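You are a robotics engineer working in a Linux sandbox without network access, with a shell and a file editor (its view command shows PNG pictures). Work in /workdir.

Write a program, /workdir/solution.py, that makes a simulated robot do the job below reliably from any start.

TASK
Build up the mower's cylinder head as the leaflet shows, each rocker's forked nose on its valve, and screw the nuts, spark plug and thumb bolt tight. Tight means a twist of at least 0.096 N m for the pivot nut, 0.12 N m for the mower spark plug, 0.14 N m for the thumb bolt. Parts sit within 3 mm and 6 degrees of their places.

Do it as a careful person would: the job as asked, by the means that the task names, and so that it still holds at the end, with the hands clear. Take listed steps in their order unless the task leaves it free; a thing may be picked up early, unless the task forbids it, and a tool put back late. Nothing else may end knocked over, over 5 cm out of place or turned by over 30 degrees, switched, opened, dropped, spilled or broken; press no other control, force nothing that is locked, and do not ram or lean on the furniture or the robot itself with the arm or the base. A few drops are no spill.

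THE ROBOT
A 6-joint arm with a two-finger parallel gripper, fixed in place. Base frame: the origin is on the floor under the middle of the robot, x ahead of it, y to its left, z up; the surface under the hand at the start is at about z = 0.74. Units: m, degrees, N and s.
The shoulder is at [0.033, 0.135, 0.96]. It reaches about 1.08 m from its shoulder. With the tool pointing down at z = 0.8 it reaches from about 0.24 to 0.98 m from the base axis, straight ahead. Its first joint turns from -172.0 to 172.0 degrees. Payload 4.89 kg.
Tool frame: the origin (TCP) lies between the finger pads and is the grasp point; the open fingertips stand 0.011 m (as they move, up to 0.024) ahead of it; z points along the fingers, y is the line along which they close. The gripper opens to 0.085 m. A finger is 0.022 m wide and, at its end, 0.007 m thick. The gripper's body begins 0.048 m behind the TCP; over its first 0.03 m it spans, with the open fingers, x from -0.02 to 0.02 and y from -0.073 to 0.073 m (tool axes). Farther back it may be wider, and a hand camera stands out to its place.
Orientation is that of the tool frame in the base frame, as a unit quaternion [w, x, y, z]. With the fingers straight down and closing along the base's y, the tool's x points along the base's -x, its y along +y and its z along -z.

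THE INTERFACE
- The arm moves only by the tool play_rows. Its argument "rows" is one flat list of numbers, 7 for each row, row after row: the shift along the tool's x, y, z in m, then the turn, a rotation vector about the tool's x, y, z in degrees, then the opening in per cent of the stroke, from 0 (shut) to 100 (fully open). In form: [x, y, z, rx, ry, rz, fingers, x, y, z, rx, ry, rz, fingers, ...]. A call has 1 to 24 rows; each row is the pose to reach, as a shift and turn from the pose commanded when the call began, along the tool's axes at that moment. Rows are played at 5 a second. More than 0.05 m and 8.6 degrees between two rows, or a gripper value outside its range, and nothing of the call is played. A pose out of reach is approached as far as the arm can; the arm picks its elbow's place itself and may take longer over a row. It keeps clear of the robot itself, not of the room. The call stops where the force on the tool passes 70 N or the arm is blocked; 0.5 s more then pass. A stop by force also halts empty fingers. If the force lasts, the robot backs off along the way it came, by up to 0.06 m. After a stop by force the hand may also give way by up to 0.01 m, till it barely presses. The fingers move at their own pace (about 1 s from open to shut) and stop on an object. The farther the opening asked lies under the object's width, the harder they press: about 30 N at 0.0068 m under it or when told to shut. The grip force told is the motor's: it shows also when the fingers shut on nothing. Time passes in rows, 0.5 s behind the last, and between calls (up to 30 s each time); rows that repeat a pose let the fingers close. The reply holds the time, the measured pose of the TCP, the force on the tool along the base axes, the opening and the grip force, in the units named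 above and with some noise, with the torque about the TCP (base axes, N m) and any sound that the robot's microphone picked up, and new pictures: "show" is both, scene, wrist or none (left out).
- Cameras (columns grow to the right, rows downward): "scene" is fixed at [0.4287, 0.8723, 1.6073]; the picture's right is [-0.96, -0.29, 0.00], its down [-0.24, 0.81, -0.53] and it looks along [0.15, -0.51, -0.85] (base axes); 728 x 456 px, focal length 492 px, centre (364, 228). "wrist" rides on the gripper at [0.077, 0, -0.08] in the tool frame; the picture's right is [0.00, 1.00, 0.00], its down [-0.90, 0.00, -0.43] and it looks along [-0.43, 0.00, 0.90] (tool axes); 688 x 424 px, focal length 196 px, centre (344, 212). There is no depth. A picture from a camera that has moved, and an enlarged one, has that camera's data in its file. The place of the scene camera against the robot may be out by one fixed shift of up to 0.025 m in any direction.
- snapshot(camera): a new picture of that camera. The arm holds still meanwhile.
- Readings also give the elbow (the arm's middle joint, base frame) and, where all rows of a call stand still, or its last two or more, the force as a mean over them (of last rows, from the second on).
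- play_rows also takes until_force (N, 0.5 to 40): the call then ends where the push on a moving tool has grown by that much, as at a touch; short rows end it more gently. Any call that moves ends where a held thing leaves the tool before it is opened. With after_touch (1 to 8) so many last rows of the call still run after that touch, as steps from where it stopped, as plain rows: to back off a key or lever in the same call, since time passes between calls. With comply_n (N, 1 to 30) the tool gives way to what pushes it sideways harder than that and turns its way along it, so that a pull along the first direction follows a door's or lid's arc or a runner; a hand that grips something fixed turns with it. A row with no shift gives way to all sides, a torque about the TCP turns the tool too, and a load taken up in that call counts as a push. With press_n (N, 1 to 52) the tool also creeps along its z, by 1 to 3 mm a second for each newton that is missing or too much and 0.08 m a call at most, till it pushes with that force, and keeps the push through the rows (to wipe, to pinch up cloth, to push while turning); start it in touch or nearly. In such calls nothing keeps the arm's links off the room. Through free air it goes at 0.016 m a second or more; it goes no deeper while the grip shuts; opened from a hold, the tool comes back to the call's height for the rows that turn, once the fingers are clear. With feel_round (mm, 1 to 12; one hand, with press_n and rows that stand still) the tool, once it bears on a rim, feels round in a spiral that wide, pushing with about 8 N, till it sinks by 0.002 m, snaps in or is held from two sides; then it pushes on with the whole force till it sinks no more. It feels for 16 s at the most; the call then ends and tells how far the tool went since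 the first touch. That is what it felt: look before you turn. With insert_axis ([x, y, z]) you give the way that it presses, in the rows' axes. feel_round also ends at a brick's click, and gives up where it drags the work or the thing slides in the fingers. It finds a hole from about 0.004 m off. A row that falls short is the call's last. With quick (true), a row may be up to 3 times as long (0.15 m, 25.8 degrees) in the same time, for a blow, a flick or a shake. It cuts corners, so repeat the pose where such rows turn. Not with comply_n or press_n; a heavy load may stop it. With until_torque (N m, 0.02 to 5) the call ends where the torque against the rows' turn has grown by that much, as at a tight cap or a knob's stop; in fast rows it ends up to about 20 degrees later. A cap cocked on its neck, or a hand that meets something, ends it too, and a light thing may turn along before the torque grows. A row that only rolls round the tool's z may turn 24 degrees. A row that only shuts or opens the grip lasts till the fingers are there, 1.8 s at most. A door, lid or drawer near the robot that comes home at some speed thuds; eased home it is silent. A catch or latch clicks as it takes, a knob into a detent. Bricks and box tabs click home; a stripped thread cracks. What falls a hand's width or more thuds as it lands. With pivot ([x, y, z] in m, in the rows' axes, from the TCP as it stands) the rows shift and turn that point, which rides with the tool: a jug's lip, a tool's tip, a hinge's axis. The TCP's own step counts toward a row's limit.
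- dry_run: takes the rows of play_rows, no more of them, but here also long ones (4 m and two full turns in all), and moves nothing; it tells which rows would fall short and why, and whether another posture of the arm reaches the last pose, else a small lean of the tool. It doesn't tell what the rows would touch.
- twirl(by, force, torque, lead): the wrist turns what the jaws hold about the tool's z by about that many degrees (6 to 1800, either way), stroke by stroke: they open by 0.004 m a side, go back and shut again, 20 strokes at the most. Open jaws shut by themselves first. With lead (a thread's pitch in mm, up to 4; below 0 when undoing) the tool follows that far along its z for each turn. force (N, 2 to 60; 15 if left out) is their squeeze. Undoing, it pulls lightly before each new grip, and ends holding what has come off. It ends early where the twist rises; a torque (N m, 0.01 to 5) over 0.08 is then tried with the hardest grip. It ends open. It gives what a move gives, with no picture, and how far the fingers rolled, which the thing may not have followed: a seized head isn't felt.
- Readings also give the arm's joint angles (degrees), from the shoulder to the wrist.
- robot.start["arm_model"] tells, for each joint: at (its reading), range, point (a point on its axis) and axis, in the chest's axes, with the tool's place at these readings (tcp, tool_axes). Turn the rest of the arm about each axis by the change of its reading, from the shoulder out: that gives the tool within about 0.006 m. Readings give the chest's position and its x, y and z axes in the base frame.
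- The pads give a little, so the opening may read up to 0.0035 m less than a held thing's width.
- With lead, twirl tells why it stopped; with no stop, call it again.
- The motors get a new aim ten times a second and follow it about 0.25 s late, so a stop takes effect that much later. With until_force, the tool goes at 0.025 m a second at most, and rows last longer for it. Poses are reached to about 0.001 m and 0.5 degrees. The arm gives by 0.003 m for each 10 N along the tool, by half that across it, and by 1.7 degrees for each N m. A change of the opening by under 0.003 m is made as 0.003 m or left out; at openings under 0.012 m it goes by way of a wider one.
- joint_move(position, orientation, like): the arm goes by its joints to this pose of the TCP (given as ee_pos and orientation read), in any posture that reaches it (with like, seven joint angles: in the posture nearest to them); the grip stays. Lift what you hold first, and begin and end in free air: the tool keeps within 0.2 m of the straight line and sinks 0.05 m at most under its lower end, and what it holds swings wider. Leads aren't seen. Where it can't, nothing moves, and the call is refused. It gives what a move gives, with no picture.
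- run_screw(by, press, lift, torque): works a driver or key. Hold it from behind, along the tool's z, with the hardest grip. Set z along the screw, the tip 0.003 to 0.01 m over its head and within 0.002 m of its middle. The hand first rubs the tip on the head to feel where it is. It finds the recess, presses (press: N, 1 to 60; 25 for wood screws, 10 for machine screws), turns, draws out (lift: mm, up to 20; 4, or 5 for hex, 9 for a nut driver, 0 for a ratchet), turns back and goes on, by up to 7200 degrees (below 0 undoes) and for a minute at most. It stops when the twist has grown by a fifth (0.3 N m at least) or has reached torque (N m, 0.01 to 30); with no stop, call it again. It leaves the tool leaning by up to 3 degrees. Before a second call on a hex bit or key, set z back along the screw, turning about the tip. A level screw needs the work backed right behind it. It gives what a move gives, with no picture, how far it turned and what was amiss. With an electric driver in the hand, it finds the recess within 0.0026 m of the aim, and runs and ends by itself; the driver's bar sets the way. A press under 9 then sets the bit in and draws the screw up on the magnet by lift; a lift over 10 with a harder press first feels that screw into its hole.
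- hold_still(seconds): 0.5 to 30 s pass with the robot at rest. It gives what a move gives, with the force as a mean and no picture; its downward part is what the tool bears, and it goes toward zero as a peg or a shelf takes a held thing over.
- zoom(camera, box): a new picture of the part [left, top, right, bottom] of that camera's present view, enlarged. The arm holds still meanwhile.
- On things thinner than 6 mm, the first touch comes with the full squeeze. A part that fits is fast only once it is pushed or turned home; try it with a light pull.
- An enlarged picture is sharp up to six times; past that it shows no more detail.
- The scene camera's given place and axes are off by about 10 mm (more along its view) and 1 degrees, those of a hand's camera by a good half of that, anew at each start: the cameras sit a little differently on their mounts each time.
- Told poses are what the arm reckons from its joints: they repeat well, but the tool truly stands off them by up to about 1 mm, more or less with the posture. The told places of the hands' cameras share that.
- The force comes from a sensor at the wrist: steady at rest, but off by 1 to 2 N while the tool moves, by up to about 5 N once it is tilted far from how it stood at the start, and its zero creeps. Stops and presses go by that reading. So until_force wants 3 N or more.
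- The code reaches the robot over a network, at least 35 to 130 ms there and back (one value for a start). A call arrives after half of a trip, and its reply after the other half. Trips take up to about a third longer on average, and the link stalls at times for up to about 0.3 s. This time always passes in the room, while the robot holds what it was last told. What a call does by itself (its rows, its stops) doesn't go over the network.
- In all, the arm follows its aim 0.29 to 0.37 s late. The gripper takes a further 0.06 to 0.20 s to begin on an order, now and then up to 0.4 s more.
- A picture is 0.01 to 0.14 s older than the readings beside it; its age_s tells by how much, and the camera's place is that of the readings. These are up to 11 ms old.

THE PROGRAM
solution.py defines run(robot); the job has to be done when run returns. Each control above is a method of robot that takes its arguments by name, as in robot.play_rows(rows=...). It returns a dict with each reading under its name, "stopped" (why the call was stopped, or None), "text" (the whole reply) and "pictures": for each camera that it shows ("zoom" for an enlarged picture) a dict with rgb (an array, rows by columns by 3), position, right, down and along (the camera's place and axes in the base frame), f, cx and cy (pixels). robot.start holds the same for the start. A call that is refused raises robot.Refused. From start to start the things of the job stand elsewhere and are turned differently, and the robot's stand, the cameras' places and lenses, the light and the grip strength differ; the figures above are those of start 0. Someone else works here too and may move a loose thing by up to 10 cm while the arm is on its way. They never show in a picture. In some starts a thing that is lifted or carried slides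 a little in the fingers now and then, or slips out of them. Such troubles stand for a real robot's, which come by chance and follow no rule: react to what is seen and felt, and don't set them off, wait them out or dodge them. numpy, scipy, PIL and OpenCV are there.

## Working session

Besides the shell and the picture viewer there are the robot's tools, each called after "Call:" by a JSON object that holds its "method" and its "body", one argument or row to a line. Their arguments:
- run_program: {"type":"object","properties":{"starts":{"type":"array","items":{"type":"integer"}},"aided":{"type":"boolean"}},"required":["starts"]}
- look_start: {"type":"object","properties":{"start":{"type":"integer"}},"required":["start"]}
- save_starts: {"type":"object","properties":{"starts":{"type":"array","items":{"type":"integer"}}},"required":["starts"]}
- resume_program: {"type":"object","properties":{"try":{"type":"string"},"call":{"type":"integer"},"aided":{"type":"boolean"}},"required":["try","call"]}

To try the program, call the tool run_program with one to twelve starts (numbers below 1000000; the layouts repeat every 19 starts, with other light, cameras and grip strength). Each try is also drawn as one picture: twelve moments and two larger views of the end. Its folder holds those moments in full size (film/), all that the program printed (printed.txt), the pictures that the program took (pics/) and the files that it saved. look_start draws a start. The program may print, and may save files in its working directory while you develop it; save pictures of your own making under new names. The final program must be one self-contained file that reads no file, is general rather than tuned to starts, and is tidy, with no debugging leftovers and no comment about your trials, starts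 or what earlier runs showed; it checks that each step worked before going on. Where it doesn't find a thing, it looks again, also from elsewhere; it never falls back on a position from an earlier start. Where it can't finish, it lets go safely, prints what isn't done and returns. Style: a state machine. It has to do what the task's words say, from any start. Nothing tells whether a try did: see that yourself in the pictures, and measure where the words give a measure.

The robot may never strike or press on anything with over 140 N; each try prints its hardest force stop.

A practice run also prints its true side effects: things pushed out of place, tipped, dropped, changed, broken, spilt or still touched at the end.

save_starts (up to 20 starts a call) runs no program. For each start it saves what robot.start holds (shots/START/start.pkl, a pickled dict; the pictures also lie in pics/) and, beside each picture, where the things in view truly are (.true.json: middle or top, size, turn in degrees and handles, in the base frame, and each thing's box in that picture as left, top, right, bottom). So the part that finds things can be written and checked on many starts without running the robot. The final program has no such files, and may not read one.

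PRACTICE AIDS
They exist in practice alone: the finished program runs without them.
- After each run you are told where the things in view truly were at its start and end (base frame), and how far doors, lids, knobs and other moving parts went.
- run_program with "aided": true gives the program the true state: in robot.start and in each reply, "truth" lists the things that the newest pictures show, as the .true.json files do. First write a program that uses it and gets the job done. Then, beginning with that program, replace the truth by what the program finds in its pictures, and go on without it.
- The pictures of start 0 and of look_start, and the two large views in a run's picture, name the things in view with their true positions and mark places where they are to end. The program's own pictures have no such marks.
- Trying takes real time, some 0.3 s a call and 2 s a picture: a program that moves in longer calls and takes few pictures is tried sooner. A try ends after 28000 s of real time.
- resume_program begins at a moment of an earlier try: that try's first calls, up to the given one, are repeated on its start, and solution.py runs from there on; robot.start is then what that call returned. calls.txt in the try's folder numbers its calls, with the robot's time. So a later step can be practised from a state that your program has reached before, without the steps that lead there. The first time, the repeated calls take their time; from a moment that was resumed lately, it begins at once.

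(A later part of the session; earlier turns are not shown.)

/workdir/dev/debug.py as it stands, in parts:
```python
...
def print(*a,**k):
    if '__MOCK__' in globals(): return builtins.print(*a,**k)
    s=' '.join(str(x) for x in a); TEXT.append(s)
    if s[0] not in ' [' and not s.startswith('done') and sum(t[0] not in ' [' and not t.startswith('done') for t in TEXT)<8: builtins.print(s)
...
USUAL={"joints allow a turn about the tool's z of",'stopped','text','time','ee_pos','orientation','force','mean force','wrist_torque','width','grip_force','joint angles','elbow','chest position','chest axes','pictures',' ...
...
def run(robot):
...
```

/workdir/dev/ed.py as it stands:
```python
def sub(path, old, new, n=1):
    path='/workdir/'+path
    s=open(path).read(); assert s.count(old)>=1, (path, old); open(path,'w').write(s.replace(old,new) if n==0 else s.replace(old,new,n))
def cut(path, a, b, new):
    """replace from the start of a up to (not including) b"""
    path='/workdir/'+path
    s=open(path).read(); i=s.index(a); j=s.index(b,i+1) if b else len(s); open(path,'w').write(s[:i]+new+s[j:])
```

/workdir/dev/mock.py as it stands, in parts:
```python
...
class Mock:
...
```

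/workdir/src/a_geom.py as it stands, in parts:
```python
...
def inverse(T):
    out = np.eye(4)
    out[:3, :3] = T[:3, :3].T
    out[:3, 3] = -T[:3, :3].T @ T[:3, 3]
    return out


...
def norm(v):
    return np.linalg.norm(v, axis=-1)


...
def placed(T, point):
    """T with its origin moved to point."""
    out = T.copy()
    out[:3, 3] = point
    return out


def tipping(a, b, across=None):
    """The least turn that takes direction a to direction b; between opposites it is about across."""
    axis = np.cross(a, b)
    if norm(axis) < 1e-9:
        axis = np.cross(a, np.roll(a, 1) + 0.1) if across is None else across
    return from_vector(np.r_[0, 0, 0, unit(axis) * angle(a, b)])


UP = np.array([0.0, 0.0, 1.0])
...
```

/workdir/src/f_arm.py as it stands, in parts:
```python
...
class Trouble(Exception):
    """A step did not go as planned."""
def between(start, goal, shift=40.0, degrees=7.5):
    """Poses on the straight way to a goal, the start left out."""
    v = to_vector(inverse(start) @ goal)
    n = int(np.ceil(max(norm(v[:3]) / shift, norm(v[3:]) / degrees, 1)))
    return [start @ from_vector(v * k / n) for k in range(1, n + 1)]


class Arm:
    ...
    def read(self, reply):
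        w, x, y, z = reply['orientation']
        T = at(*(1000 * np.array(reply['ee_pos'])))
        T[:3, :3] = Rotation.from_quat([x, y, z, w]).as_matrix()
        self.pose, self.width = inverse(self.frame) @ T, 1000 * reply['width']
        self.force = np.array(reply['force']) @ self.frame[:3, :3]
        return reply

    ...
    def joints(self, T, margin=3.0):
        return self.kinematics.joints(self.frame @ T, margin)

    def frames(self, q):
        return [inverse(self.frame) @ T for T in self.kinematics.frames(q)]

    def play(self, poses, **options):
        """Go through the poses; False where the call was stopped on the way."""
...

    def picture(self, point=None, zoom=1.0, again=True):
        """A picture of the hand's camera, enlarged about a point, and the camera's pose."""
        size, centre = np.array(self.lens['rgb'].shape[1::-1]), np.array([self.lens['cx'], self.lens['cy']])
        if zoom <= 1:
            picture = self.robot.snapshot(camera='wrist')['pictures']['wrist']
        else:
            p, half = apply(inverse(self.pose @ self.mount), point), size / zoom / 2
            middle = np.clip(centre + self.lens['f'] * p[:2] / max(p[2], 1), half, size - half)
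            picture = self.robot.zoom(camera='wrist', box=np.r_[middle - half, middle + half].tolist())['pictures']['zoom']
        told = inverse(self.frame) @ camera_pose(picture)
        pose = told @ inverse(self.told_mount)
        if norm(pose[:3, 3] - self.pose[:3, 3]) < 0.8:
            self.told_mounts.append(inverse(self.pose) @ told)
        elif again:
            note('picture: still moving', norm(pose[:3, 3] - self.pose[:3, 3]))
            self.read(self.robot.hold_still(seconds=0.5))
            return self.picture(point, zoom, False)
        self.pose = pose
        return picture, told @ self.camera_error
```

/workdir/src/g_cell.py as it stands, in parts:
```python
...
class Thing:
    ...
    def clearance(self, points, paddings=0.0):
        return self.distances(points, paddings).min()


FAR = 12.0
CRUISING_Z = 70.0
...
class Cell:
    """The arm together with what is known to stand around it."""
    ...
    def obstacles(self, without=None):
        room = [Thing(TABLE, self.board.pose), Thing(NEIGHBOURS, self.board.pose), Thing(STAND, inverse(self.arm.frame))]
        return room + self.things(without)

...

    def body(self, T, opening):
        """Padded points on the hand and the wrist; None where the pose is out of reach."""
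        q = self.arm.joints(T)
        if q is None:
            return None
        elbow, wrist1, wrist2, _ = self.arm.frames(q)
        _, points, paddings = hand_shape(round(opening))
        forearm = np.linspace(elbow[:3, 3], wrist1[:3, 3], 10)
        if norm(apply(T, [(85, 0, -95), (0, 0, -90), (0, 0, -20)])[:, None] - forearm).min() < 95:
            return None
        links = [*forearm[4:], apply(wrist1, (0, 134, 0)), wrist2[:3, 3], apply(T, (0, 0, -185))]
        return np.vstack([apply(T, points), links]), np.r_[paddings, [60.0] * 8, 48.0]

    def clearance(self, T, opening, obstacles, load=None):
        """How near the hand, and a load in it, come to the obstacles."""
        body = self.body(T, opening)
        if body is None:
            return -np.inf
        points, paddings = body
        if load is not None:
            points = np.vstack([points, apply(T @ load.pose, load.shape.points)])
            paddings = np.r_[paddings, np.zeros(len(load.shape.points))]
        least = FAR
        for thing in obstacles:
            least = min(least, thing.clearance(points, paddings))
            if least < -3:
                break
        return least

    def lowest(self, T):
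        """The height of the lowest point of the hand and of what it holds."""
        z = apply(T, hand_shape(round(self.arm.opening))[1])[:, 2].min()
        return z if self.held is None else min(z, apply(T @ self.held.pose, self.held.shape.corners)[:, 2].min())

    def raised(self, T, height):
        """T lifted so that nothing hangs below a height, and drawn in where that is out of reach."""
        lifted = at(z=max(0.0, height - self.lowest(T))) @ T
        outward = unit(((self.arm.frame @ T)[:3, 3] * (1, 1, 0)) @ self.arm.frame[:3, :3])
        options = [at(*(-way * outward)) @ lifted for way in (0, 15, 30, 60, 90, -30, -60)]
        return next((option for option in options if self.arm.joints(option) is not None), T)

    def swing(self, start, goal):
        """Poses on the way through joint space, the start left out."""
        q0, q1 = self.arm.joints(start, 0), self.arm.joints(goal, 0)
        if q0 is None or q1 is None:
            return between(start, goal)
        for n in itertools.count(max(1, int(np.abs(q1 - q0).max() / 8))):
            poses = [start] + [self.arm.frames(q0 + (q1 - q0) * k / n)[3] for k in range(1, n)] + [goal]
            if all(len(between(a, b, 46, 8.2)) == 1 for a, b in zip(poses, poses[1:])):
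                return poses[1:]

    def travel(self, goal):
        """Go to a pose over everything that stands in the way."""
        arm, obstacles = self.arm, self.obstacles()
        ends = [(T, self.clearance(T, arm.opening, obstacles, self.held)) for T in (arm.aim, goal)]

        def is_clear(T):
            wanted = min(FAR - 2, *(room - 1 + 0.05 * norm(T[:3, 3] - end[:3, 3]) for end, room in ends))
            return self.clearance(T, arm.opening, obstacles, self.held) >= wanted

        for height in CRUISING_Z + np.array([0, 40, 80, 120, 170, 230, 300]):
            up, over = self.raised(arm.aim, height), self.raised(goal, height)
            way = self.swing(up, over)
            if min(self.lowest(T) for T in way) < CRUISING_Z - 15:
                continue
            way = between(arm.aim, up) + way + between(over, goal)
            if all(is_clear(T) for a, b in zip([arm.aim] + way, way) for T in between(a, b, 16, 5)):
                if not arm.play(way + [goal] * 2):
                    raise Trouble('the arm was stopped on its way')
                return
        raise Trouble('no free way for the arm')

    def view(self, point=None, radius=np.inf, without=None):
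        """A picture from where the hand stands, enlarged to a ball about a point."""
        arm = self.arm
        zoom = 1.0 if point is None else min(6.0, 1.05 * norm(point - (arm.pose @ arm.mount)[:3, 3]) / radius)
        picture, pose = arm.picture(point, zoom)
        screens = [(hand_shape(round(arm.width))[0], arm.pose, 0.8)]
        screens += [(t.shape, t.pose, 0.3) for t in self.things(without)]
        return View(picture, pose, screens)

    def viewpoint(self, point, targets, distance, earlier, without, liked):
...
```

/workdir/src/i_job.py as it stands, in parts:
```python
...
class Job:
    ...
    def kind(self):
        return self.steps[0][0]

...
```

```bash
cd /workdir; cat dev/debug.py dev/mock.py dev/t_mock.py dev/show.py dev/crop.py dev/ed.py dev/n.sh dev/lib.py; ls runs
```

```text
# ---- development only
import pickle, time
np.set_printoptions(precision=2,suppress=True,linewidth=200)
LOG=[]; TEXT=[]
import builtins
def print(*a,**k):
    if '__MOCK__' in globals(): return builtins.print(*a,**k)
    s=' '.join(str(x) for x in a); TEXT.append(s)
    if s[0] not in ' [' and not s.startswith('done') and sum(t[0] not in ' [' and not t.startswith('done') for t in TEXT)<8: builtins.print(s)
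def note(*a,view=None,items=()):
    print('  .',*[round(float(x),2) if isinstance(x,(float,np.floating)) else x for x in a],*([f'#{len(LOG)}'] if view is not None else []),flush=True)
    if view is not None:
        for v in view if isinstance(view,list) else [view]:
            LOG.append(dict(tag=' '.join(str(x) for x in a[:2])[:22],jpg=cv2.imencode('.png',v.rgb)[1] if '__MOCK__' in globals() else int(v.rgb.sum(dtype=np.int64)),f=v.f,centre=v.centre,C=v.pose,
                screens=[(shape_name(s),T,m) for s,T,m in v.screens],items=[(shape_name(s),T) for s,T in items]))
def shape_name(s):
    for k in('GASKET','ROD','ROCKER','NUT','PLUG','COVER','BOLT'):
        if globals()[k].shape is s: return k+'.shape'
    if s is HEAD: return 'HEAD'
    if s is BOARD: return 'BOARD'
    return f'hand_shape({round(2*np.abs(s.pieces[0].corners[:,1]).min())})[0]'
USUAL={"joints allow a turn about the tool's z of",'stopped','text','time','ee_pos','orientation','force','mean force','wrist_torque','width','grip_force','joint angles','elbow','chest position','chest axes','pictures','truth'}
def note_reply(r):
    odd={k:v for k,v in r.items() if k not in USUAL}
    if odd or r['stopped'] and 'touch' not in r['stopped'] and 'grown' not in r['stopped']: print('  ! t',r['time'],r['stopped'],odd)
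TRUTH={}
NAMES={'gasket':'gasket','push rod':'push rod','rocker':'rocker','nut':'nut','spark plug':'plug','cover':'valve cover','thumb bolt':'bolt'}
def note_truth(job,kind,T):
    tr=[t for t in TRUTH.get('last',[]) if NAMES[kind.name] in t['name']]
    if tr:
        F=job.arm.frame; mid=apply(T,kind.shape.middle); t=min(tr,key=lambda t:norm(apply(inverse(F),1000*np.array(t['centre']))-mid))
        note('    truth - mine',(apply(inverse(F),1000*np.array(t['centre']))-mid).round(1),'tilt',t['tilt'],round(angle(T[:3,2],UP)),'yaw',round(wrap(t['yaw']-heading((F@T)[:3,0]))))
class Spy:
    def __init__(s,r): s.r=r
    def __getattr__(s,n):
        f=getattr(s.r,n)
        if n not in('zoom','snapshot'): return f
        def g(**k):
            r=f(**k); TRUTH['last']=r.get('truth') or []; return r
        return g
def run(robot):
    job=Job(Spy(robot))
    for name in('find_bench','survey','choose','locate','pick','set_down','insert','screw','check','recover','finish'):
        def wrap_state(f,name=name):
            def g():
                if name in('choose','recover','finish','survey'): print(f'[{name}]',job.steps[0][0].name if job.steps else '',flush=True)
                return f()
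            g.__name__=name; return g
        setattr(job,name,wrap_state(getattr(job,name)))
    try: job.run()
    finally:
        if '__MOCK__' not in globals(): pickle.dump(LOG,open('log.pkl','wb')); open('notes.txt','w').write('\n'.join(TEXT)+'\n')
    return job
"""Offline stand-in for the robot: kinematic moves, flat-shaded pictures, crude grasping. Use after dev/lib.py."""
from scipy.spatial.transform import Rotation as Rot
COL=dict(board=(105,118,124),table=(100,138,118),rack=(225,175,115),head=(165,165,170),base=(55,70,100),gasket=(72,165,99),rod=(150,152,160),rocker=(185,155,66),
         nut=(52,53,57),plug=(215,220,218),cover=(50,51,54),bolt=(225,95,40),hand=(28,28,27),steel=(140,140,138),dark=(50,50,55))
GASKET_ON_RAILS=at(-250,35,9)
def faces_of(piece):
    if not hasattr(piece,'_f'):
        F=[]
        for pl in piece.planes:
            on=piece.corners[np.abs(piece.corners@pl[:3]+pl[3])<2e-2]
            if len(on)<3: continue
            c=on.mean(0); a=unit(on[0]-c); b=np.cross(pl[:3],a); F.append((pl[:3],on[np.argsort(np.arctan2((on-c)@b,(on-c)@a))]))
        piece._f=F
    return piece._f
def render(items,C,f,cx,cy,W,H,rng):
    ss=2; f*=ss; cx=cx*ss-.5; cy=cy*ss-.5; W*=ss; H*=ss
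    inv=np.zeros((H,W),np.float32); im=np.full((H,W,3),150,np.float32)
    for polys,T in items:
        M=inverse(C)@T
        for n,P,col in polys:
            p=apply(M,P); nc=M[:3,:3]@n; d=nc@p[0]
            if d>=-1e-6: continue
            if p[:,2].min()<8:
                q=[]
                for a,b in zip(p,np.roll(p,-1,0)):
                    if a[2]>=8: q.append(a)
                    if (a[2]>=8)!=(b[2]>=8): q.append(a+(b-a)*(8-a[2])/(b[2]-a[2]))
                if len(q)<3: continue
                p=np.array(q)
            u=f*p[:,:2]/p[:,2:]+(cx,cy); lo=np.clip(np.floor(u.min(0)),0,(W,H)).astype(int); hi=np.clip(np.ceil(u.max(0))+1,0,(W,H)).astype(int)
            if (hi<=lo).any(): continue
            X=np.arange(lo[0],hi[0],dtype=np.float32)[None]; Y=np.arange(lo[1],hi[1],dtype=np.float32)[:,None]
            if len(u)>8 or np.abs(u).max()<6000:
                m=np.zeros((hi[1]-lo[1],hi[0]-lo[0]),np.uint8); cv2.fillConvexPoly(m,np.round((u-lo)*16).astype(np.int32),1,8,4); m=m>0
            else:
                m=np.ones((hi[1]-lo[1],hi[0]-lo[0]),bool); s=np.sign(np.sum(u[:,0]*np.roll(u[:,1],-1)-u[:,1]*np.roll(u[:,0],-1)))
                for a,b in zip(u,np.roll(u,-1,0)): m&=s*((b[0]-a[0])*(Y-a[1])-(b[1]-a[1])*(X-a[0]))>=0
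            iz=(nc[0]*(X-cx)/f+nc[1]*(Y-cy)/f+nc[2])/d
            sl=np.s_[lo[1]:hi[1],lo[0]:hi[0]]; m&=iz>inv[sl]; inv[sl][m]=iz[m]
            nw=T[:3,:3]@n; im[sl][m]=np.array(col)*(0.62+0.33*nw[2]+0.13*nw[0]+0.08*nw[1])
    im=cv2.resize(im,None,fx=1/ss,fy=1/ss,interpolation=cv2.INTER_AREA)
    return np.clip(cv2.GaussianBlur(im,(0,0),.6)+rng.normal(0,1.2,im.shape),0,255).astype(np.uint8)
def polys(shape,col,special={},holes=()):
    out=[(n,P,COL[special.get(i,col)]) for i,p in enumerate(shape.pieces) for n,P in faces_of(p)]
    for r,z,x,y,s in holes: out.append((np.array([0,0,s*1.]),np.c_[ring(r,20,x,y),np.full(20,z+s*.03)],(18,18,18) if col in('nut','cover') else (60,60,60)))
    return out
LOOKS=dict(gasket=(gasket_shape(),{},[(2.9,z,0,y,s) for y in(-53,53) for z,s in((2,1),(0,-1))]),rod=(rod_shape(),{},[]),rocker=(rocker_shape(),{3:'dark'},[(5.45,10.15,0,0,1),(5.45,0,0,0,-1)]),
  nut=(nut_shape(),{},[(4.6,6.33,0,0,1),(4.6,-6.33,0,0,-1)]),plug=(plug_shape(),{0:'steel',1:'steel',2:'steel',5:'steel'},[]),cover=(cover_shape(),{},[(3.6,63.5,0,0,1)]),bolt=(bolt_shape(),{0:'steel',1:'steel'},[]))
POLYS={k:polys(S,k,sp,h) for k,(S,sp,h) in LOOKS.items()}
POLYS['board']=polys(BOARD,'board',{1:'rack',2:'rack',3:'rack'},[(4,30,x,-90,1) for x in(165,210,325)])
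POLYS['table']=polys(Shape([box(-700,700,-200,500,-50,-12)],spacing=0),'table')
POLYS['head']=polys(HEAD,'head',{2:'base',8:'dark',10:'dark',11:'dark',17:'dark',19:'dark',20:'dark'},[(5.3,100,0,0,1),(8.45,78,88,0,1),(5,78,-26,-24,1),(5,78,26,-24,1)])
SEATS=dict(gasket=[at(z=84)],rod=[at(x,-24,21.7) for x in(-26,26)],rocker=[at(x,-3,106) for x in(-26,26)],nut=[at(x,-3,122.5) for x in(-26,26)],plug=[at(88,0,78)],cover=[at(z=86)],bolt=[at(z=91.4)])
RIDE=dict(nut=8.5,plug=10.5,bolt=7.)
def settle_dir(S,u):
    com=S.middle; P=S.corners[ConvexHull(S.corners).vertices]-com; rng=np.random.default_rng(0); h=lambda u:(-P@u.T).max(0)
    for step in (.05,)*60+(.01,)*25+(.002,)*25:
        c=unit(u+step*unit(rng.normal(size=(60,3)))); k=h(c).argmin()
        if h(c)[k]<h(u[None])[0]: u=c[k]
    return u
def align(u,v): return np.block([[Rot.align_vectors([v],[u])[0].as_matrix(),np.zeros((3,1))],[np.zeros((1,3)),1]])
class Body:
    def __init__(s,name,T): s.name,s.T,s.S,s.seat,s.tight=name,T,LOOKS[name][0],None,False
class Mock:
    class Refused(Exception): pass
    def __init__(s,layout,seed=0,scatter=False,verbose=True,drop=0.):
        s.rng=np.random.default_rng(seed); st=pickle.load(open(f'/workdir/shots/{layout}/start.pkl','rb')); s.st=st; s.verbose=verbose; s.drop=drop
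        tr=list({(t['name'],tuple(t['centre'])):t for c in('scene','wrist') for t in json.load(open(f'/workdir/shots/{layout}/pics/000_{c}.true.json'))['things']}.values())
        g=[t for t in tr if 'gasket' in t['name']][0]; s.B=B=at(*(1000*np.array(g['centre'])))@turn('z',g['yaw'])@at(250,-35,-10); s.H=B@HEAD_ON_BOARD
        s.kin=Kinematics(st); q=st['orientation']; s.T=at(*(1000*np.array(st['ee_pos']))); s.T[:3,:3]=Rot.from_quat(q[1:]+q[:1]).as_matrix()
        s.mount=inverse(s.T)@camera_pose(st['pictures']['wrist']); s.D=from_vector(s.rng.normal(size=6)*(3,4,4,.4,.4,.4))
        s.bodies=[Body('gasket',B@GASKET_ON_RAILS),Body('plug',B@at(265,-90,30))]+[Body('rod',B@at(x,-91,3)@turn('x',-3)) for x in ROD_HOLES]
        for t in tr:
            n=next((k for k in('rocker','nut','bolt') if k in t['name']),'cover' if 'valve' in t['name'] else None)
            if n:
                R=turn('z',t['yaw'])@turn('y',t['tilt']) if n!='nut' or not t['tilt'] else turn('z',t['yaw'])@turn('y',90)
                b=Body(n,placed(R,1000*np.array(t['centre']))@at(*-LOOKS[n][0].middle)); s.bodies.append(b)
                if n=='bolt' or t['tilt']: s.land(b,keep=True)
        if scatter:
            s.bodies=s.bodies[:4]
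            for n in('cover','bolt','rocker','rocker','nut','nut'): s.bodies.append(Body(n,np.eye(4))); s.scatter(s.bodies[-1])
        s.width=85.3; s.held=None; s.t=0; s.calls=0; s.pics=0; s.notes=[]
        s.start=dict(st); s.start['pictures']=dict(scene=st['pictures']['scene'],wrist=s.shot(None)); s.start['truth']=tr
    def scatter(s,b,near=None):
        while True:
            p=np.r_[s.rng.uniform(-390,390),s.rng.uniform(-165,140),20] if near is None else np.r_[apply(inverse(s.B),near)[:2]+s.rng.uniform(-70,70,2),20]
            if b.name=='cover' and near is None: p=np.r_[s.rng.uniform(195,335),s.rng.uniform(0,105),20]
            if p[1]<-165 or p[1]>150 or abs(p[0])>400: continue
            R=turn('z',s.rng.uniform(0,360))
            if b.name in('bolt','rod','plug') or b.name in('nut','rocker') and s.rng.random()<.4: R=R@from_vector(np.r_[0,0,0,s.rng.normal(size=3)*90])
            b.T=s.B@placed(R,p)@at(*-b.S.middle); s.land(b); P=apply(b.T,b.S.points[::2]); L=apply(inverse(s.B),P)
            on=(np.abs(L[:,:2])<(369,134.5)).all(1)
            others=[(HEAD,s.H),(Shape(BOARD.pieces[1:],spacing=0),s.B)]+[(o.S,o.T) for o in s.bodies if o is not b]
            if (on.all() or not on.any() or b.name=='cover') and norm(apply(b.T,b.S.middle)[:2])<(985 if b.name=='cover' else 1000) and min(S.distance(apply(inverse(T),P)).min() for S,T in others)>12 and norm(apply(inverse(s.B@GASKET_ON_RAILS),apply(b.T,b.S.middle))[:2])>60: return
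    def land(s,b,keep=False):
        if not keep:
            u=b.T[2,:3]; b.T=placed(b.T@align(settle_dir(b.S,u),u),[0,0,0])@at(*-b.S.middle)+np.c_[np.zeros((4,3)),np.r_[apply(b.T,b.S.middle),0]]
        L=apply(inverse(s.B)@b.T,np.vstack([b.S.corners,b.S.points])); floor=np.where((np.abs(L[:,:2])<(369,134.5)).all(1),0,-12); b.T=at(z=(floor-L[:,2]).max())@b.T
    def note(s,*a):
        s.notes.append(' '.join(map(str,a)))
        if s.verbose: print('   [mock]',*a)
    def shot(s,box_):
        p=s.st['pictures']['wrist']; H,W=p['rgb'].shape[:2]; f,cx,cy=p['f'],p['cx'],p['cy']; s.pics+=1
        if box_ is not None: k=W/(box_[2]-box_[0]); f,cx,cy=f*k,(cx-box_[0])*k,(cy-box_[1])*k
        hs=hand_shape(round(s.width))[0]; C=s.T@s.mount
        items=[(POLYS['table'],s.B),(POLYS['board'],s.B),(POLYS['head'],s.H),(polys(Shape(hs.pieces[:4],spacing=0),'hand'),s.T)]+[(POLYS[b.name],b.T) for b in s.bodies]
        return dict(rgb=render(items,C@s.D,f,cx,cy,W,H,s.rng),position=C[:3,3]/1000,right=C[:3,0],down=C[:3,1],along=C[:3,2],f=f,cx=cx,cy=cy)
    def snapshot(s,camera): return dict(pictures={camera:s.shot(None) if camera=='wrist' else s.st['pictures']['scene']})
    def zoom(s,camera,box): return dict(pictures=dict(zoom=s.shot(box)))
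    def reply(s,stopped=None,text='',**k):
        s.calls+=1; q=Rot.from_matrix(s.T[:3,:3]).as_quat()
        return {'stopped':stopped,'text':text,'time':s.t,'ee_pos':(s.T[:3,3]/1000).round(4).tolist(),'orientation':np.roll(q,1).round(3).tolist(),'force':[0,0,0.],'mean force':[0,0,0.],'wrist_torque':[0,0,0.],'width':s.width/1000,'grip_force':0,**k}
    def hold_still(s,seconds): s.t+=seconds; return s.reply()
    def seat_of(s,b):
        for Z in SEATS[b.name]:
            Z=s.H@Z; P=b.T@(at(z=88)@turn('x',180) if b.name=='rod' and b.T[2,2]<0 else at(z=2)@turn('x',180) if b.name=='gasket' and b.T[2,2]<0 else turn('x',180) if b.name=='nut' and b.T[2,2]<0 else np.eye(4))
            e=inverse(Z)@P; yaw=wrap(heading(e[:,0]),dict(gasket=180,cover=180,rocker=360).get(b.name,1e-6))
            if norm(e[:2,3])<1.5 and angle(e[:3,2],UP)<6 and abs(yaw)<5 and e[2,3]<70: return Z,e[2,3]
        return None,0
    def set_opening(s,w):
        if s.held is not None:
            if w>s.width+1: b=s.held[0]; s.held=None; s.width=w; s.let_go(b)
            return
        if w<s.width:
            for b in s.bodies:
                P=apply(inverse(s.T)@b.T,np.vstack([surface_points(p,1.5) for p in b.S.pieces])) if norm(b.T[:3,3]-s.T[:3,3])<130 else np.zeros((0,3))
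                P=P[(np.abs(P[:,1])<s.width/2+.5)&(np.abs(P[:,0])<11)&(P[:,2]>-14)]
                if len(P): P=P[P[:,2]<fingertip(np.ptp(P[:,1]))]
                if len(P)>3 and np.ptp(P[:,1])>w:
                    s.width=np.ptp(P[:,1]); mid=(P[:,1].max()+P[:,1].min())/2
                    if abs(mid)>1.5: s.note('off-centre grasp',b.name,round(mid,1))
                    if b.seat is None: b.T=s.T@at(y=-mid)@inverse(s.T)@b.T
                    s.held=(b,inverse(s.T)@b.T); return
        s.width=w
    def let_go(s,b):
        Z,h=s.seat_of(b)
        if Z is not None:
            b.seat=Z; rest=min(h,RIDE.get(b.name,0)) if b.name in RIDE else 0
            if h-rest>3: s.note(b.name,'let go',round(h-rest,1),'above its rest')
            b.T=at(z=rest-h)@b.T
        else:
            z=apply(b.T,b.S.middle)[2]; b.seat=None; s.land(b); s.note(b.name,'set down, fell',round(z-apply(b.T,b.S.middle)[2],1),'up',b.T[2,:3].round(2))
    def depth(s):
        _,P,pad=hand_shape(round(s.width)); P=apply(s.T,P); out=[]
        solids=[('board',BOARD,s.B),('table',TABLE,s.B),('head',HEAD,s.H)]+[(b.name,b.S,b.T) for b in s.bodies if s.held is None or b is not s.held[0]]
        for n,S,T in solids: out.append((Thing(S,T).clearance(P,0*pad),'hand-'+n))
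        if s.held:
            b=s.held[0]; Z,h=s.seat_of(b)
            if Z is not None: out.append((h-(RIDE.get(b.name,0) if not hasattr(b,'run') else h),b.name+'-seat'))
            elif not(b.name in('rod','plug') and abs(apply(inverse(s.B),b.T[:3,3])[1]+90)<6):
                P=apply(b.T,np.vstack([b.S.corners,b.S.points]))
                for n,S,T in solids: out.append((Thing(S,T).clearance(P,np.zeros(len(P)))+.5,b.name+'-'+n))
        return min(out)
    def move(s,T):
        s.T=T
        if s.held: s.held[0].T=T@s.held[1]
    def play_rows(s,rows,until_force=None,press_n=None,insert_axis=None,**k):
        rows=np.array(rows).reshape(-1,7); assert 1<=len(rows)<=24 and np.isfinite(rows).all(); T0=s.T; prev=np.eye(4)
        for r in rows:
            M=from_vector(np.r_[1000*r[:3],r[3:6]]); v=to_vector(inverse(prev)@M); prev=M
            if norm(v[:3])>50 or norm(v[3:])>8.6 or not 0<=r[6]<=100: raise s.Refused(f'row too long {v}')
        for r in rows:
            T=T0@from_vector(np.r_[1000*r[:3],r[3:6]]); s.t+=.2
            if s.kin.joints(T,0) is None: s.note('out of reach'); return s.reply(text='out of reach')
            if not np.allclose(T,s.T,atol=1e-6):
                for U in between(s.T,T,.4 if until_force else 25):
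                    back=s.T; s.move(U); d,what=s.depth()
                    if until_force and d<-.05 and U[2,3]<back[2,3]: s.move(back); return s.reply('touch')
                    if d<-1: s.note('COLLISION',what,round(d,1))
                if s.held and s.held[0].seat is not None and s.seat_of(s.held[0])[0] is None: s.held[0].seat=None
                if s.held and s.rng.random()<s.drop and s.held[0].seat is None:
                    b=s.held[0]; s.held=None; s.scatter(b,b.T[:3,3]); s.width=r[6]*.853; s.note(b.name,'SLIPPED OUT'); return s.reply('the held thing left the tool')
            s.set_opening(r[6]*.853)
        if press_n:
            way=s.T[:3,:3]@unit(np.array(insert_axis or (0,0,1.)))
            for _ in range(30):
                back=s.T; s.move(at(*(.2*way))@s.T)
                if s.depth()[0]<-.05: s.move(back); break
        s.t+=.5; return s.reply()
    def twirl(s,by,force=15,torque=None,lead=0):
        s.set_opening(0); s.t+=60
        if s.held is None: s.note('twirl on nothing'); return s.reply(**{'fingers rolled':min(by,1000)})
        b=s.held[0]; Z,h=s.seat_of(b); b.run=1
        if Z is None or angle(-s.T[:3,2],UP)>4: s.note('BAD twirl'); way=0
        else: way=min(h,min(by,1000)/360*1.25)
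        s.move(at(z=-way)@s.T); s.set_opening(s.width+9); b.tight=Z is not None and h-way<1e-3
        return s.reply('the twist at the wrist rose to the torque asked for' if b.tight else None,**{'fingers rolled':way/1.25*360})
    def verdict(s): return [b.name for b in s.bodies if b.seat is None or b.name in RIDE and not b.tight]
"""t_mock.py layout[:seed[:scatter[:drop]]] ...   (-q: quiet)"""
exec(open('/workdir/dev/lib.py').read()); exec(open('/workdir/dev/debug.py').read()); exec(open('/workdir/dev/mock.py').read())
import io,contextlib,traceback
quiet='-q' in sys.argv
for a in [x for x in sys.argv[1:] if x[0]!='-']:
    p=[float(x) for x in a.split(':')]+[0,0,0]; t=time.time(); LOG.clear()
    m=Mock(int(p[0]),int(p[1]),bool(p[2]),drop=p[3]); buf=io.StringIO()
    try:
        with contextlib.redirect_stdout(buf if quiet else sys.stdout): run(m)
    except Exception: traceback.print_exc()
    open(f'/workdir/v/mock_{a}.txt','w').write(buf.getvalue())
    print(a,'LEFT' if m.verdict() else 'ok',m.verdict(),f'{time.time()-t:.0f}s calls {m.calls} pics {m.pics}',[l for l in buf.getvalue().split('\n') if l and l[0] not in ' [' and not l.startswith('done')][:8],sorted(set(n for n in m.notes if 'set down' not in n))[:6],flush=True)
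pickle.dump(LOG,open('/workdir/v/log.pkl','wb'))
"""show.py folder i,j,k cols scale [raw]"""
exec(open('/workdir/dev/lib.py').read())
import os
def load_log(folder):
    L=pickle.load(open(folder+'/log.pkl','rb'))
    if L and isinstance(L[0]['jpg'],int):
        ix=f'/tmp/ix_{os.path.basename(folder)}.pkl'
        if not os.path.exists(ix): pickle.dump({int(cv2.imread(f).sum(dtype=np.int64)):f for f in glob.glob(folder+'/pics/*.png')},open(ix,'wb'))
        ix=pickle.load(open(ix,'rb'))
        for l in L: l['file']=ix.get(l['jpg'])
    return L
def logview(l):
    rgb=cv2.imread(l['file'])[...,::-1].copy() if 'file' in l else cv2.imdecode(l['jpg'],1)
    return View(dict(rgb=rgb,f=l['f'],cx=l['centre'][0]+.5,cy=l['centre'][1]+.5),l['C'],[(eval(s),T,m) for s,T,m in l['screens']])
if len(sys.argv)>4 and 'show.py' in sys.argv[0]:
    L=load_log(sys.argv[1]); idx=[int(i) for i in sys.argv[2].split(',')]
    sheet([overlay(logview(L[i]),[(eval(s),T) for s,T in L[i]['items']] if len(sys.argv)<6 else [],float(sys.argv[4]),f"{i} {L[i]['tag']}") for i in idx],'/workdir/v/a.png',int(sys.argv[3]))
"""crop.py folder i,j,k cols zoom : crops round the logged item, raw above overlay"""
exec(open('/workdir/dev/show.py').read())
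L=load_log(sys.argv[1]); z=float(sys.argv[4]); W,H=[int(x) for x in (sys.argv[5] if len(sys.argv)>5 else '130x330').split('x')]; top=[];bot=[]
for i in [int(i) for i in sys.argv[2].split(',')]:
    v=logview(L[i]); items=[(eval(s),T) for s,T in L[i]['items']]; P=v.project(apply(items[0][1],items[0][0].corners)); c=(P.min(0)+P.max(0))/2*z
    for out,it in((top,[]),(bot,items)):
        im=np.pad(np.asarray(overlay(v,it,z,'')),((600,600),(600,600),(0,0))); x,y=(c+600).astype(int); im=im[y-H//2:y+H//2,x-W//2:x+W//2].copy(); cv2.putText(im,str(i),(2,12),0,.45,(255,255,0),1); out.append(im)
sheet(top+bot,'/workdir/v/a.png',len(top))
def sub(path, old, new, n=1):
    path='/workdir/'+path
    s=open(path).read(); assert s.count(old)>=1, (path, old); open(path,'w').write(s.replace(old,new) if n==0 else s.replace(old,new,n))
def cut(path, a, b, new):
    """replace from the start of a up to (not including) b"""
    path='/workdir/'+path
    s=open(path).read(); i=s.index(a); j=s.index(b,i+1) if b else len(s); open(path,'w').write(s[:i]+new+s[j:])
#!/bin/sh
# n.sh run from-pattern [count] [extra exclusion]
awk -v pat="$2" '$0~pat{p=1} p' /workdir/runs/$1/notes.txt | grep -v "still moving\|surveyed\|force on the tool changed${4:+\\|$4}" | sed "s/'stopped': //; s/the twist at the wrist rose to the //; s/  */ /g; s/-0\. /0 /g; s/\[ /[/g" | cut -c1-170 | head -${3:-40}
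import glob,pickle,sys,time,json
for _f in sorted(glob.glob('/workdir/src/[a-z]_*.py')): exec(compile(open(_f).read(),_f,'exec'))
np.set_printoptions(precision=2,suppress=True,linewidth=200)
exec(open('/workdir/dev/draw.py').read())
__MOCK__=True
002_start0
003_start2
004_start1
005_start1
006_start0
006_start1
008_start2
009_start1
009_start3
009_start7
009_start8
010_start19
010_start20
010_start22
010_start24
010_start26
010_start27
010_start30
010_start31
010_start32
010_start34
011_start21
012_start21
012_start38
012_start39
012_start41
```

```bash
cd /workdir; cat dev/draw.py; grep -n "no free way" -B6 v/mock_1.txt | cut -c1-200 | head -40; grep -n "no free way" -B4 v/mock_3.txt | cut -c1-200 | head -30;  grep -n "no free way" -B4 v/mock_11.txt | cut -c1-200 | head -20
```

```text
def overlay(view,items,scale=1.0,label=None):
    im=cv2.resize(np.ascontiguousarray(view.rgb),None,fx=scale,fy=scale,interpolation=cv2.INTER_CUBIC if scale>=1 else cv2.INTER_AREA)
    im=(255*(im/255.)**0.7).astype(np.uint8)
    for (shape,T),col in zip(items,itertools.cycle([(255,0,0),(0,255,255),(255,0,255),(255,255,0)])):
        i=view.showing(shape,T)
        for u in (view.project(apply(T,shape.points[i]))+0.5)*scale-0.5:
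            cv2.circle(im,tuple(int(round(x*16)) for x in u),10,col,-1,cv2.LINE_AA,4)
    if label: cv2.putText(im,label,(3,14),0,0.45,(255,255,0),1)
    return im
def sheet(ims,out,cols=2):
    h=max(i.shape[0] for i in ims);w=max(i.shape[1] for i in ims);r=(len(ims)+cols-1)//cols
    M=np.zeros((h*r,w*cols,3),np.uint8)
    for k,i in enumerate(ims): M[k//cols*h:k//cols*h+i.shape[0],k%cols*w:k%cols*w+i.shape[1]]=i
    cv2.imwrite(out,M[...,::-1])
49-[choose] rocker
50-  . located rocker 0.84 [-181.97 -166.71   -5.53] 177.05 #36
51-  . plan False opening 72.3 up in tool [-0.57  0.   -0.82] penalty 5.4 askew [0. 0. 0.]
52-  . last look 0.86 [-0.08  0.   -0.01 -0.    0.   -0.02] #38
53-  . gripped 58.2 58.3 short 0.07
54-  . hold 0.87 [ 0.01 -0.21 -0.02] [ 0.05 -0.02  0.07] 0.87 [ 0.02 -0.27 -0.02] [ 0.02 -0.02  0.1 ] #39
55:set_down: no free way for the arm
56-[recover] rocker
57:set_down: no free way for the arm
58-[recover] rocker
59:set_down: no free way for the arm
60-[recover] rocker
61:set_down: no free way for the arm
62-[recover] rocker
63:set_down: no free way for the arm
64-[recover] rocker
65:set_down: no free way for the arm
66-[recover] rocker
67:set_down: no free way for the arm
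68-[recover] rocker
69:set_down: no free way for the arm
70-[recover] rocker
71:set_down: no free way for the arm
72-[recover] rocker
73:set_down: no free way for the arm
116-  . surveyed nut 0.83 [141.24 -24.27   6.32] 1.36
117-[choose] rocker
118-  . located rocker 0.78 [-383.92   -4.96    8.18] 19.85 #95
119-  . plan True opening 31.9 up in tool [-0.    0.34 -0.94] penalty 0.0 askew [0. 0. 0.]
120:pick: no free way for the arm
174-  . last look 0.75 [-0.03  0.06  0.09 -0.03  0.   -0.01] #122
175-pick: the fingers met something 10 mm too early
176-[recover] thumb bolt
177-[survey] thumb bolt
178:survey: no free way for the arm
--
186-  . last look 0.74 [-0.04  0.03  0.08 -0.05  0.   -0.01] #133
187-pick: the fingers met something 9 mm too early
188-[recover] thumb bolt
189-[survey] thumb bolt
190:survey: no free way for the arm
191-[recover] thumb bolt
192-[survey] thumb bolt
193:survey: no free way for the arm
194-[recover] thumb bolt
195-[survey] thumb bolt
196:survey: no free way for the arm
--
209-  . surveyed thumb bolt 0.62 [  99.95 -104.02    9.85] 79.01
210-[choose] thumb bolt
```

```bash
cd /workdir; cat > dev/t_travel.py <<'EOF'
exec(open('/workdir/dev/lib.py').read()); exec(open('/workdir/dev/debug.py').read()); exec(open('/workdir/dev/mock.py').read())
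import io,contextlib
class Stop(BaseException): pass
old=Cell.travel
def travel(self,goal):
    try: return old(self,goal)
    except Trouble as e:
        if 'no free' not in str(e): raise
        arm,obs=self.arm,self.obstacles(); out=sys.__stdout__
        ends=[(T,self.clearance(T,arm.opening,obs,self.held)) for T in (arm.aim,goal)]
        builtins.print('ends',[(T[:3,3].round(),T[2,:3].round(2),round(r,1),None if arm.joints(T,0) is None else arm.joints(T,0).round()) for T,r in ends],file=out)
        for height in CRUISING_Z+np.array([0,40,80,120,170,230,300]):
            up,over=self.raised(arm.aim,height),self.raised(goal,height); way=self.swing(up,over); low=min(self.lowest(T) for T in way)
            way=between(arm.aim,up)+way+between(over,goal); bad=None
            for k,(a,b) in enumerate(zip([arm.aim]+way,way)):
                for T in between(a,b,16,5):
                    wanted=min(FAR-2,*(room-1+0.05*norm(T[:3,3]-end[:3,3]) for end,room in ends)); c=self.clearance(T,arm.opening,obs,self.held)
                    if c<wanted and bad is None:
                        bad=(k,len(way),T[:3,3].round(),round(c,1),round(wanted,1),arm.joints(T,0) is not None and arm.joints(T,0).round(),[(i,o.kind and o.kind.name) for i,o in enumerate(obs) if self.clearance(T,arm.opening,[o],self.held)<wanted][:2])
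            builtins.print(height,'low',round(low),bad,file=out)
        raise Stop
Cell.travel=travel
p=[float(x) for x in sys.argv[1].split(':')]+[0,0,0]
m=Mock(int(p[0]),int(p[1]),bool(p[2]),drop=p[3])
try:
    with contextlib.redirect_stdout(io.StringIO()): run(m)
except Stop: pass
EOF
(python3 dev/t_travel.py 1 > v/t1.txt 2>&1 &  python3 dev/t_travel.py 3 > v/t3.txt 2>&1; wait); python3 dev/t_travel.py 11 > v/t11.txt 2>&1; cat v/t1.txt v/t3.txt v/t11.txt | sed 's/array//g; s/np.float64//g; s/  */ /g' | cut -c1-230
```

```text
ends [(([-183., -177., 54.]), ([-0.57, 0. , -0.82]), 12.0, ([ 35., 30., 130., 189., 110., 31.])), (([-209., -108., 61.]), ([ 0.77, 0. , -0.64]), 12.0, ([ 44., 41., 104., 150., 140., -97.]))]
70.0 low 43 (11, 21, ([-191., -136., 81.]), -inf, 10.0, ([ 40., 32., 115., 163., 126., -39.]), [(0, None), (1, None)])
110.0 low 85 (12, 23, ([-191., -136., 122.]), -inf, 10.0, ([ 40., 27., 115., 157., 126., -39.]), [(0, None), (1, None)])
150.0 low 126 (13, 25, ([-191., -136., 164.]), -inf, 10.0, ([ 40., 22., 113., 151., 126., -39.]), [(0, None), (1, None)])
190.0 low 167 (14, 27, ([-190., -136., 205.]), -inf, 10.0, ([ 40., 18., 111., 145., 126., -39.]), [(0, None), (1, None)])
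240.0 low 219 (16, 31, ([-190., -136., 256.]), -inf, 10.0, ([ 40., 14., 108., 137., 126., -39.]), [(0, None), (1, None)])
300.0 low 279 (17, 33, ([-190., -137., 317.]), -inf, 10.0, ([ 40., 10., 103., 128., 126., -39.]), [(0, None), (1, None)])
370.0 low 350 (19, 37, ([-190., -137., 387.]), -inf, 10.0, ([ 40., 7., 95., 118., 126., -39.]), [(0, None), (1, None)])
ends [(([-448., -18., 70.]), ([ 0.64, 0. , -0.77]), 12.0, ([ 66., 48., 74., 106., 127., -63.])), (([-391., -7., 71.]), ([-0. , 0.34, -0.94]), 12.0, ([ 55., 36., 98., 146., 106., 144.]))]
70.0 low 56 (1, 31, ([-447., -17., 94.]), -inf, 10.0, ([ 66., 46., 74., 104., 126., -60.]), [(0, None), (1, None)])
110.0 low 96 (2, 33, ([-447., -17., 134.]), -inf, 10.0, ([ 66., 43., 72., 99., 126., -60.]), [(0, None), (1, None)])
150.0 low 137 (3, 35, ([-447., -17., 174.]), -inf, 10.0, ([ 66., 41., 70., 95., 126., -60.]), [(0, None), (1, None)])
190.0 low 177 (4, 37, ([-447., -17., 214.]), -inf, 10.0, ([ 66., 39., 67., 90., 126., -60.]), [(0, None), (1, None)])
240.0 low 228 (5, 39, ([-447., -17., 264.]), -inf, 10.0, ([ 66., 37., 62., 83., 126., -60.]), [(0, None), (1, None)])
300.0 low 288 (7, 43, ([-447., -17., 324.]), -inf, 10.0, ([ 66., 36., 55., 75., 126., -60.]), [(0, None), (1, None)])
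370.0 low 359 (9, 47, ([-447., -17., 395.]), -inf, 10.0, ([ 66., 37., 43., 64., 126., -60.]), [(0, None), (1, None)])
ends [(([ 113., -101., 94.]), ([ 0.75, 0. , -0.66]), (9.5), ([ 21., 38., 95., 125., 138., -78.])), (([-298., 20., 204.]), ([-0.26, 0. , -0.97]), 12.0, ([ 31., 60., 31., 106., 90., 1.]))]
70.0 low 72 (1, 15, ([103., -94., 94.]), -inf, (9.1), ([ 21., 39., 94., 124., 137., -76.]), [(0, None), (1, None)])
110.0 low 99 (1, 15, ([103., -94., 125.]), -inf, 10.0, ([ 21., 36., 93., 121., 137., -76.]), [(0, None), (1, None)])
150.0 low 132 (2, 16, ([103., -95., 165.]), -inf, 10.0, ([ 21., 33., 91., 116., 137., -76.]), [(0, None), (1, None)])
190.0 low 160 (3, 17, ([103., -95., 204.]), -inf, 10.0, ([ 21., 30., 89., 111., 137., -76.]), [(0, None), (1, None)])
240.0 low 213 (5, 20, ([103., -95., 254.]), -inf, 10.0, ([ 21., 27., 86., 104., 137., -76.]), [(0, None), (1, None)])
300.0 low 277 (6, 22, ([103., -95., 315.]), -inf, 10.0, ([ 21., 24., 80., 96., 137., -76.]), [(0, None), (1, None)])
370.0 low 342 (8, 26, ([100., -95., 384.]), -inf, 10.0, ([ 22., 23., 72., 87., 136., -75.]), [(0, None), (1, None)])
```

```bash
cd /workdir
cat > /tmp/p.py <<'EOF'
exec(open('/workdir/dev/ed.py').read())
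f='src/g_cell.py'
sub(f,'''    def body(self, T, opening):
        """Padded points on the hand and the wrist; None where the pose is out of reach."""
        q = self.arm.joints(T)
''','''    def body(self, T, opening, margin):
        """Padded points on the hand and the wrist; None where the pose is not within reach by a margin."""
        q = self.arm.joints(T, margin)
''')
sub(f,'- forearm).min() < 95:','- forearm).min() < 86 + 3 * margin:')
sub(f,'def clearance(self, T, opening, obstacles, load=None):','def clearance(self, T, opening, obstacles, load=None, margin=3.0):')
sub(f,'body = self.body(T, opening)','body = self.body(T, opening, margin)')
cut(f,'    def swing(self','    def view(self','''    def swing(self, start, goal):
        """Poses on the way through joint space, the start left out."""
        q0, q1 = self.arm.joints(start, 0), self.arm.joints(goal, 0)
        if q0 is None or q1 is None:
            return between(start, goal)
        for n in itertools.count(max(1, int(np.abs(q1 - q0).max() / 8))):
            poses = [start] + [self.arm.frames(q0 + (q1 - q0) * k / n)[3] for k in range(1, n)] + [goal]
            if all(len(between(a, b, 46, 8.2)) == 1 for a, b in zip(poses, poses[1:])):
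                return poses[1:]

    def ways(self, goal):
        """Ever higher ways to a pose: each as it comes, and with the hand upright while it swings round."""
        for height in CRUISING_Z + np.array([0, 40, 80, 120, 170, 230, 300]):
            up, over = self.raised(self.arm.aim, height), self.raised(goal, height)
            upright = [self.raised(placed(tipping(T[:3, 2], -UP) @ T, T[:3, 3]), height) for T in (up, over)]
            for stops in ([up, over], [up, *upright, over]):
                way = [T for a, b in zip(stops, stops[1:]) for T in self.swing(a, b)]
                if min(self.lowest(T) for T in way) > CRUISING_Z - 15:
                    yield between(self.arm.aim, up) + way + between(over, goal)

    def travel(self, goal):
        """Go to a pose over everything that stands in the way."""
        arm, obstacles = self.arm, self.obstacles()

        def room(T):
            return self.clearance(T, arm.opening, obstacles, self.held, 0)

        def is_clear(T, spare):
            return room(T) >= min(spare, *(least - 1 + 0.005 * spare * norm(T[:3, 3] - end[:3, 3]) for end, least in ends))

        ends = [(T, max(-4.0, room(T))) for T in (arm.aim, goal)]
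        for spare, options in ((FAR - 2, {}), (2.0, {'until_force': 12})):
            for way in self.ways(goal):
                if all(is_clear(T, spare) for a, b in zip([arm.aim] + way, way) for T in between(a, b, 16, 5)):
                    if not arm.play(way + [goal] * 2, **options):
                        raise Trouble('the arm was stopped on its way')
                    return
        raise Trouble('no free way for the arm')

''')
f='src/f_arm.py'
cut(f,'        if norm(pose[:3, 3] - self.pose[:3, 3]) < 0.8:','        self.pose = pose','''        if norm(pose[:3, 3] - self.pose[:3, 3]) < 1.0:
            self.told_mounts.append(inverse(self.pose) @ told)
''')
sub(f,'zoom=1.0, again=True','zoom=1.0')
sub('dev/debug.py','odd={k:v for k,v in r.items() if k not in USUAL}',"odd={k:v for k,v in r.items() if k not in USUAL and 'stopped in row' not in k}")
EOF
python3 /tmp/p.py; grep -n "still moving" runs/012_start*/notes.txt | awk '{print $NF}' | sort -n | tail -5 | tr '\n' ' '; (python3 dev/t_mock.py 1 3 -q > v/t1.txt 2>&1 & python3 dev/t_mock.py 11 0 -q > v/t3.txt 2>&1; wait); cat v/t1.txt v/t3.txt | cut -c1-600
```

```text
1.21 1.31 1.58 1.59 1.78 
Still running in the background as job /tmp/bash_jobs.1000/c0e541824de0 (pid 4575).
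```

```bash
cd /workdir; sh dev/n.sh 012_start39 'choose. push' 48 | cut -c1-150; python3 dev/crop.py runs/012_start39 21,22,23,27,28,30,31,33 0 1.5 170x420
```

```text
[choose] push rod
 . located push rod 0.51 [151.78 -87.17 46.94] 2.76 #18
 . truth - mine [-0.8 -0.8 0.1] tilt 3 3 yaw 0
 . plan True opening 20 up in tool [0.05 0.01 -1. ] penalty 0.0 askew [0. 0. 0.]
 . last look 0.28 [-0.04 -0.03 0 0. 0 0.01] #20
 . gripped 5.9 6 short -0.22
 . hold 0.5 [-0.01 0.28 0 ] [-0.01 0.01 -0.02] 0.49 [0.06 5.9 0 ] [2.49 0. 1.85] #21
 . truth - mine [0.1 -0.5 -0.1] tilt 3 3 yaw 0
 . hold 0.42 [0 0 -0.] [0.08 0.01 0.05] 0.41 [0. 17.07 0 ] [8.59 0 0.95] #22
 . truth - mine [0.2 -0.6 0 ] tilt 1 0 yaw 0
 . head 0.71 [-0.21 -0.03 0.02 -0.02 0.02 0.03] #23
 . lowered -1.22 ride 0.0 [0.41 0.31] [0. 0. 3.7]
 . hold 0.4 [0.01 0.07 0 ] [-0.01 0. -0.01] 0.31 [-0.02 -39.85 -0.01] [-17.19 0 8.42] #24
 . truth - mine [0.1 -0.8 0.3] tilt 1 0 yaw 0
 . now at [0.27 0.37 -1.65] 0.05
 . truth - mine [0.3 -0.5 -1.1] tilt 0 0 yaw 0
 . check push rod 0.68 [-0.08 -0.28 -0.36 -0.25 0.01 0.15] -0.36 #25
done: push rod
[choose] push rod
 . located push rod 0.28 [196.35 -86.42 46.94] 3.2 #27
 . truth - mine [0.7 -1.6 0.1] tilt 3 3 yaw 0
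 . plan True opening 20 up in tool [0.06 0 -1. ] penalty 0.0 askew [0. 0. 0.]
 . last look 0.27 [0.06 0. 0. 0 0. -0.01] #29
 . gripped 5.9 6 short -0.3
 . hold 0.19 [0 0.13 0 ] [-0.01 0. -0.02] 0.45 [0.02 5.34 0 ] [3.49 0.01 1.78] #30
 . truth - mine [-0.1 2.1 1.2] tilt 3 9 yaw 0
 . hold 0.36 [0.01 -0.09 0 ] [-0.03 0. -0.02] 0.4 [-0.03 -15.87 0 ] [-11.28 0. -13.08] #31
 . truth - mine [-0.7 1. 1.4] tilt 6 0 yaw 0
 . head 0.75 [0.24 0.13 0.17 -0.01 0. -0.04] #32
 . lowered 53.42 ride 0.0 [0.1 -0.37] [-0.3 0 1.7]
 . hold 0.37 [0. 0.08 0 ] [-0.02 0. -0.02] 0.28 [0.05 13.52 -0.01] [28.01 0. -52.03] #33
 . truth - mine [0.1 0.8 2.3] tilt 6 0 yaw 0
 . now at [-0.27 -0.6 53.32] 0.27
 . hold 0.27 [0. -0.02 0 ] [0 0. 0.] 0.28 [0.07 15.32 -0.02] [29.09 0. -53.49] #34
 . truth - mine [0.2 1.4 1.5] tilt 6 0 yaw 0
 . head 0.76 [-0.15 0.2 0 -0.01 0 -0.02] #35
 . lowered 53.82 ride 0.0 [1.16 0.01] [0.4 0. 1.3]
 . hold 0.34 [0. 0.11 0 ] [-0.03 0. -0.03] 0.28 [0.04 18.23 -0.01] [29.65 0 -53.18] #36
 . truth - mine [0.2 0.9 2.1] tilt 5 0 yaw 0
 . now at [1.33 0.46 53.64] 0.29
 . hold 0.33 [0. -0.15 0 ] [-0.11 0. -0.06] 0.31 [0. 4.14 0 ] [2.93 0. -0.31] #37
 . truth - mine [0.3 0.8 2. ] tilt 5 0 yaw 0
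 . head 0.76 [-0.25 0.09 -0.06 0 0 0.01] #38
 . lowered 53.87 ride 0.0 [-0.05 -0.28] [0.3 0.7 1.7]
 . hold 0.34 [0.01 0.11 0 ] [-0.03 0. -0.02] 0.27 [0.09 9.78 -0.02] [26.65 0. -52.29] #39
 . truth - mine [-0.3 0.7 2.1] tilt 5 0 yaw 0
 . now at [-0.39 1.56 53.69] 0.29
 . hold 0.3 [0.01 0.22 0 ] [0.08 0. 0.04] 0.31 [0.03 5.31 0 ] [3.26 0. 0.15] #40
```

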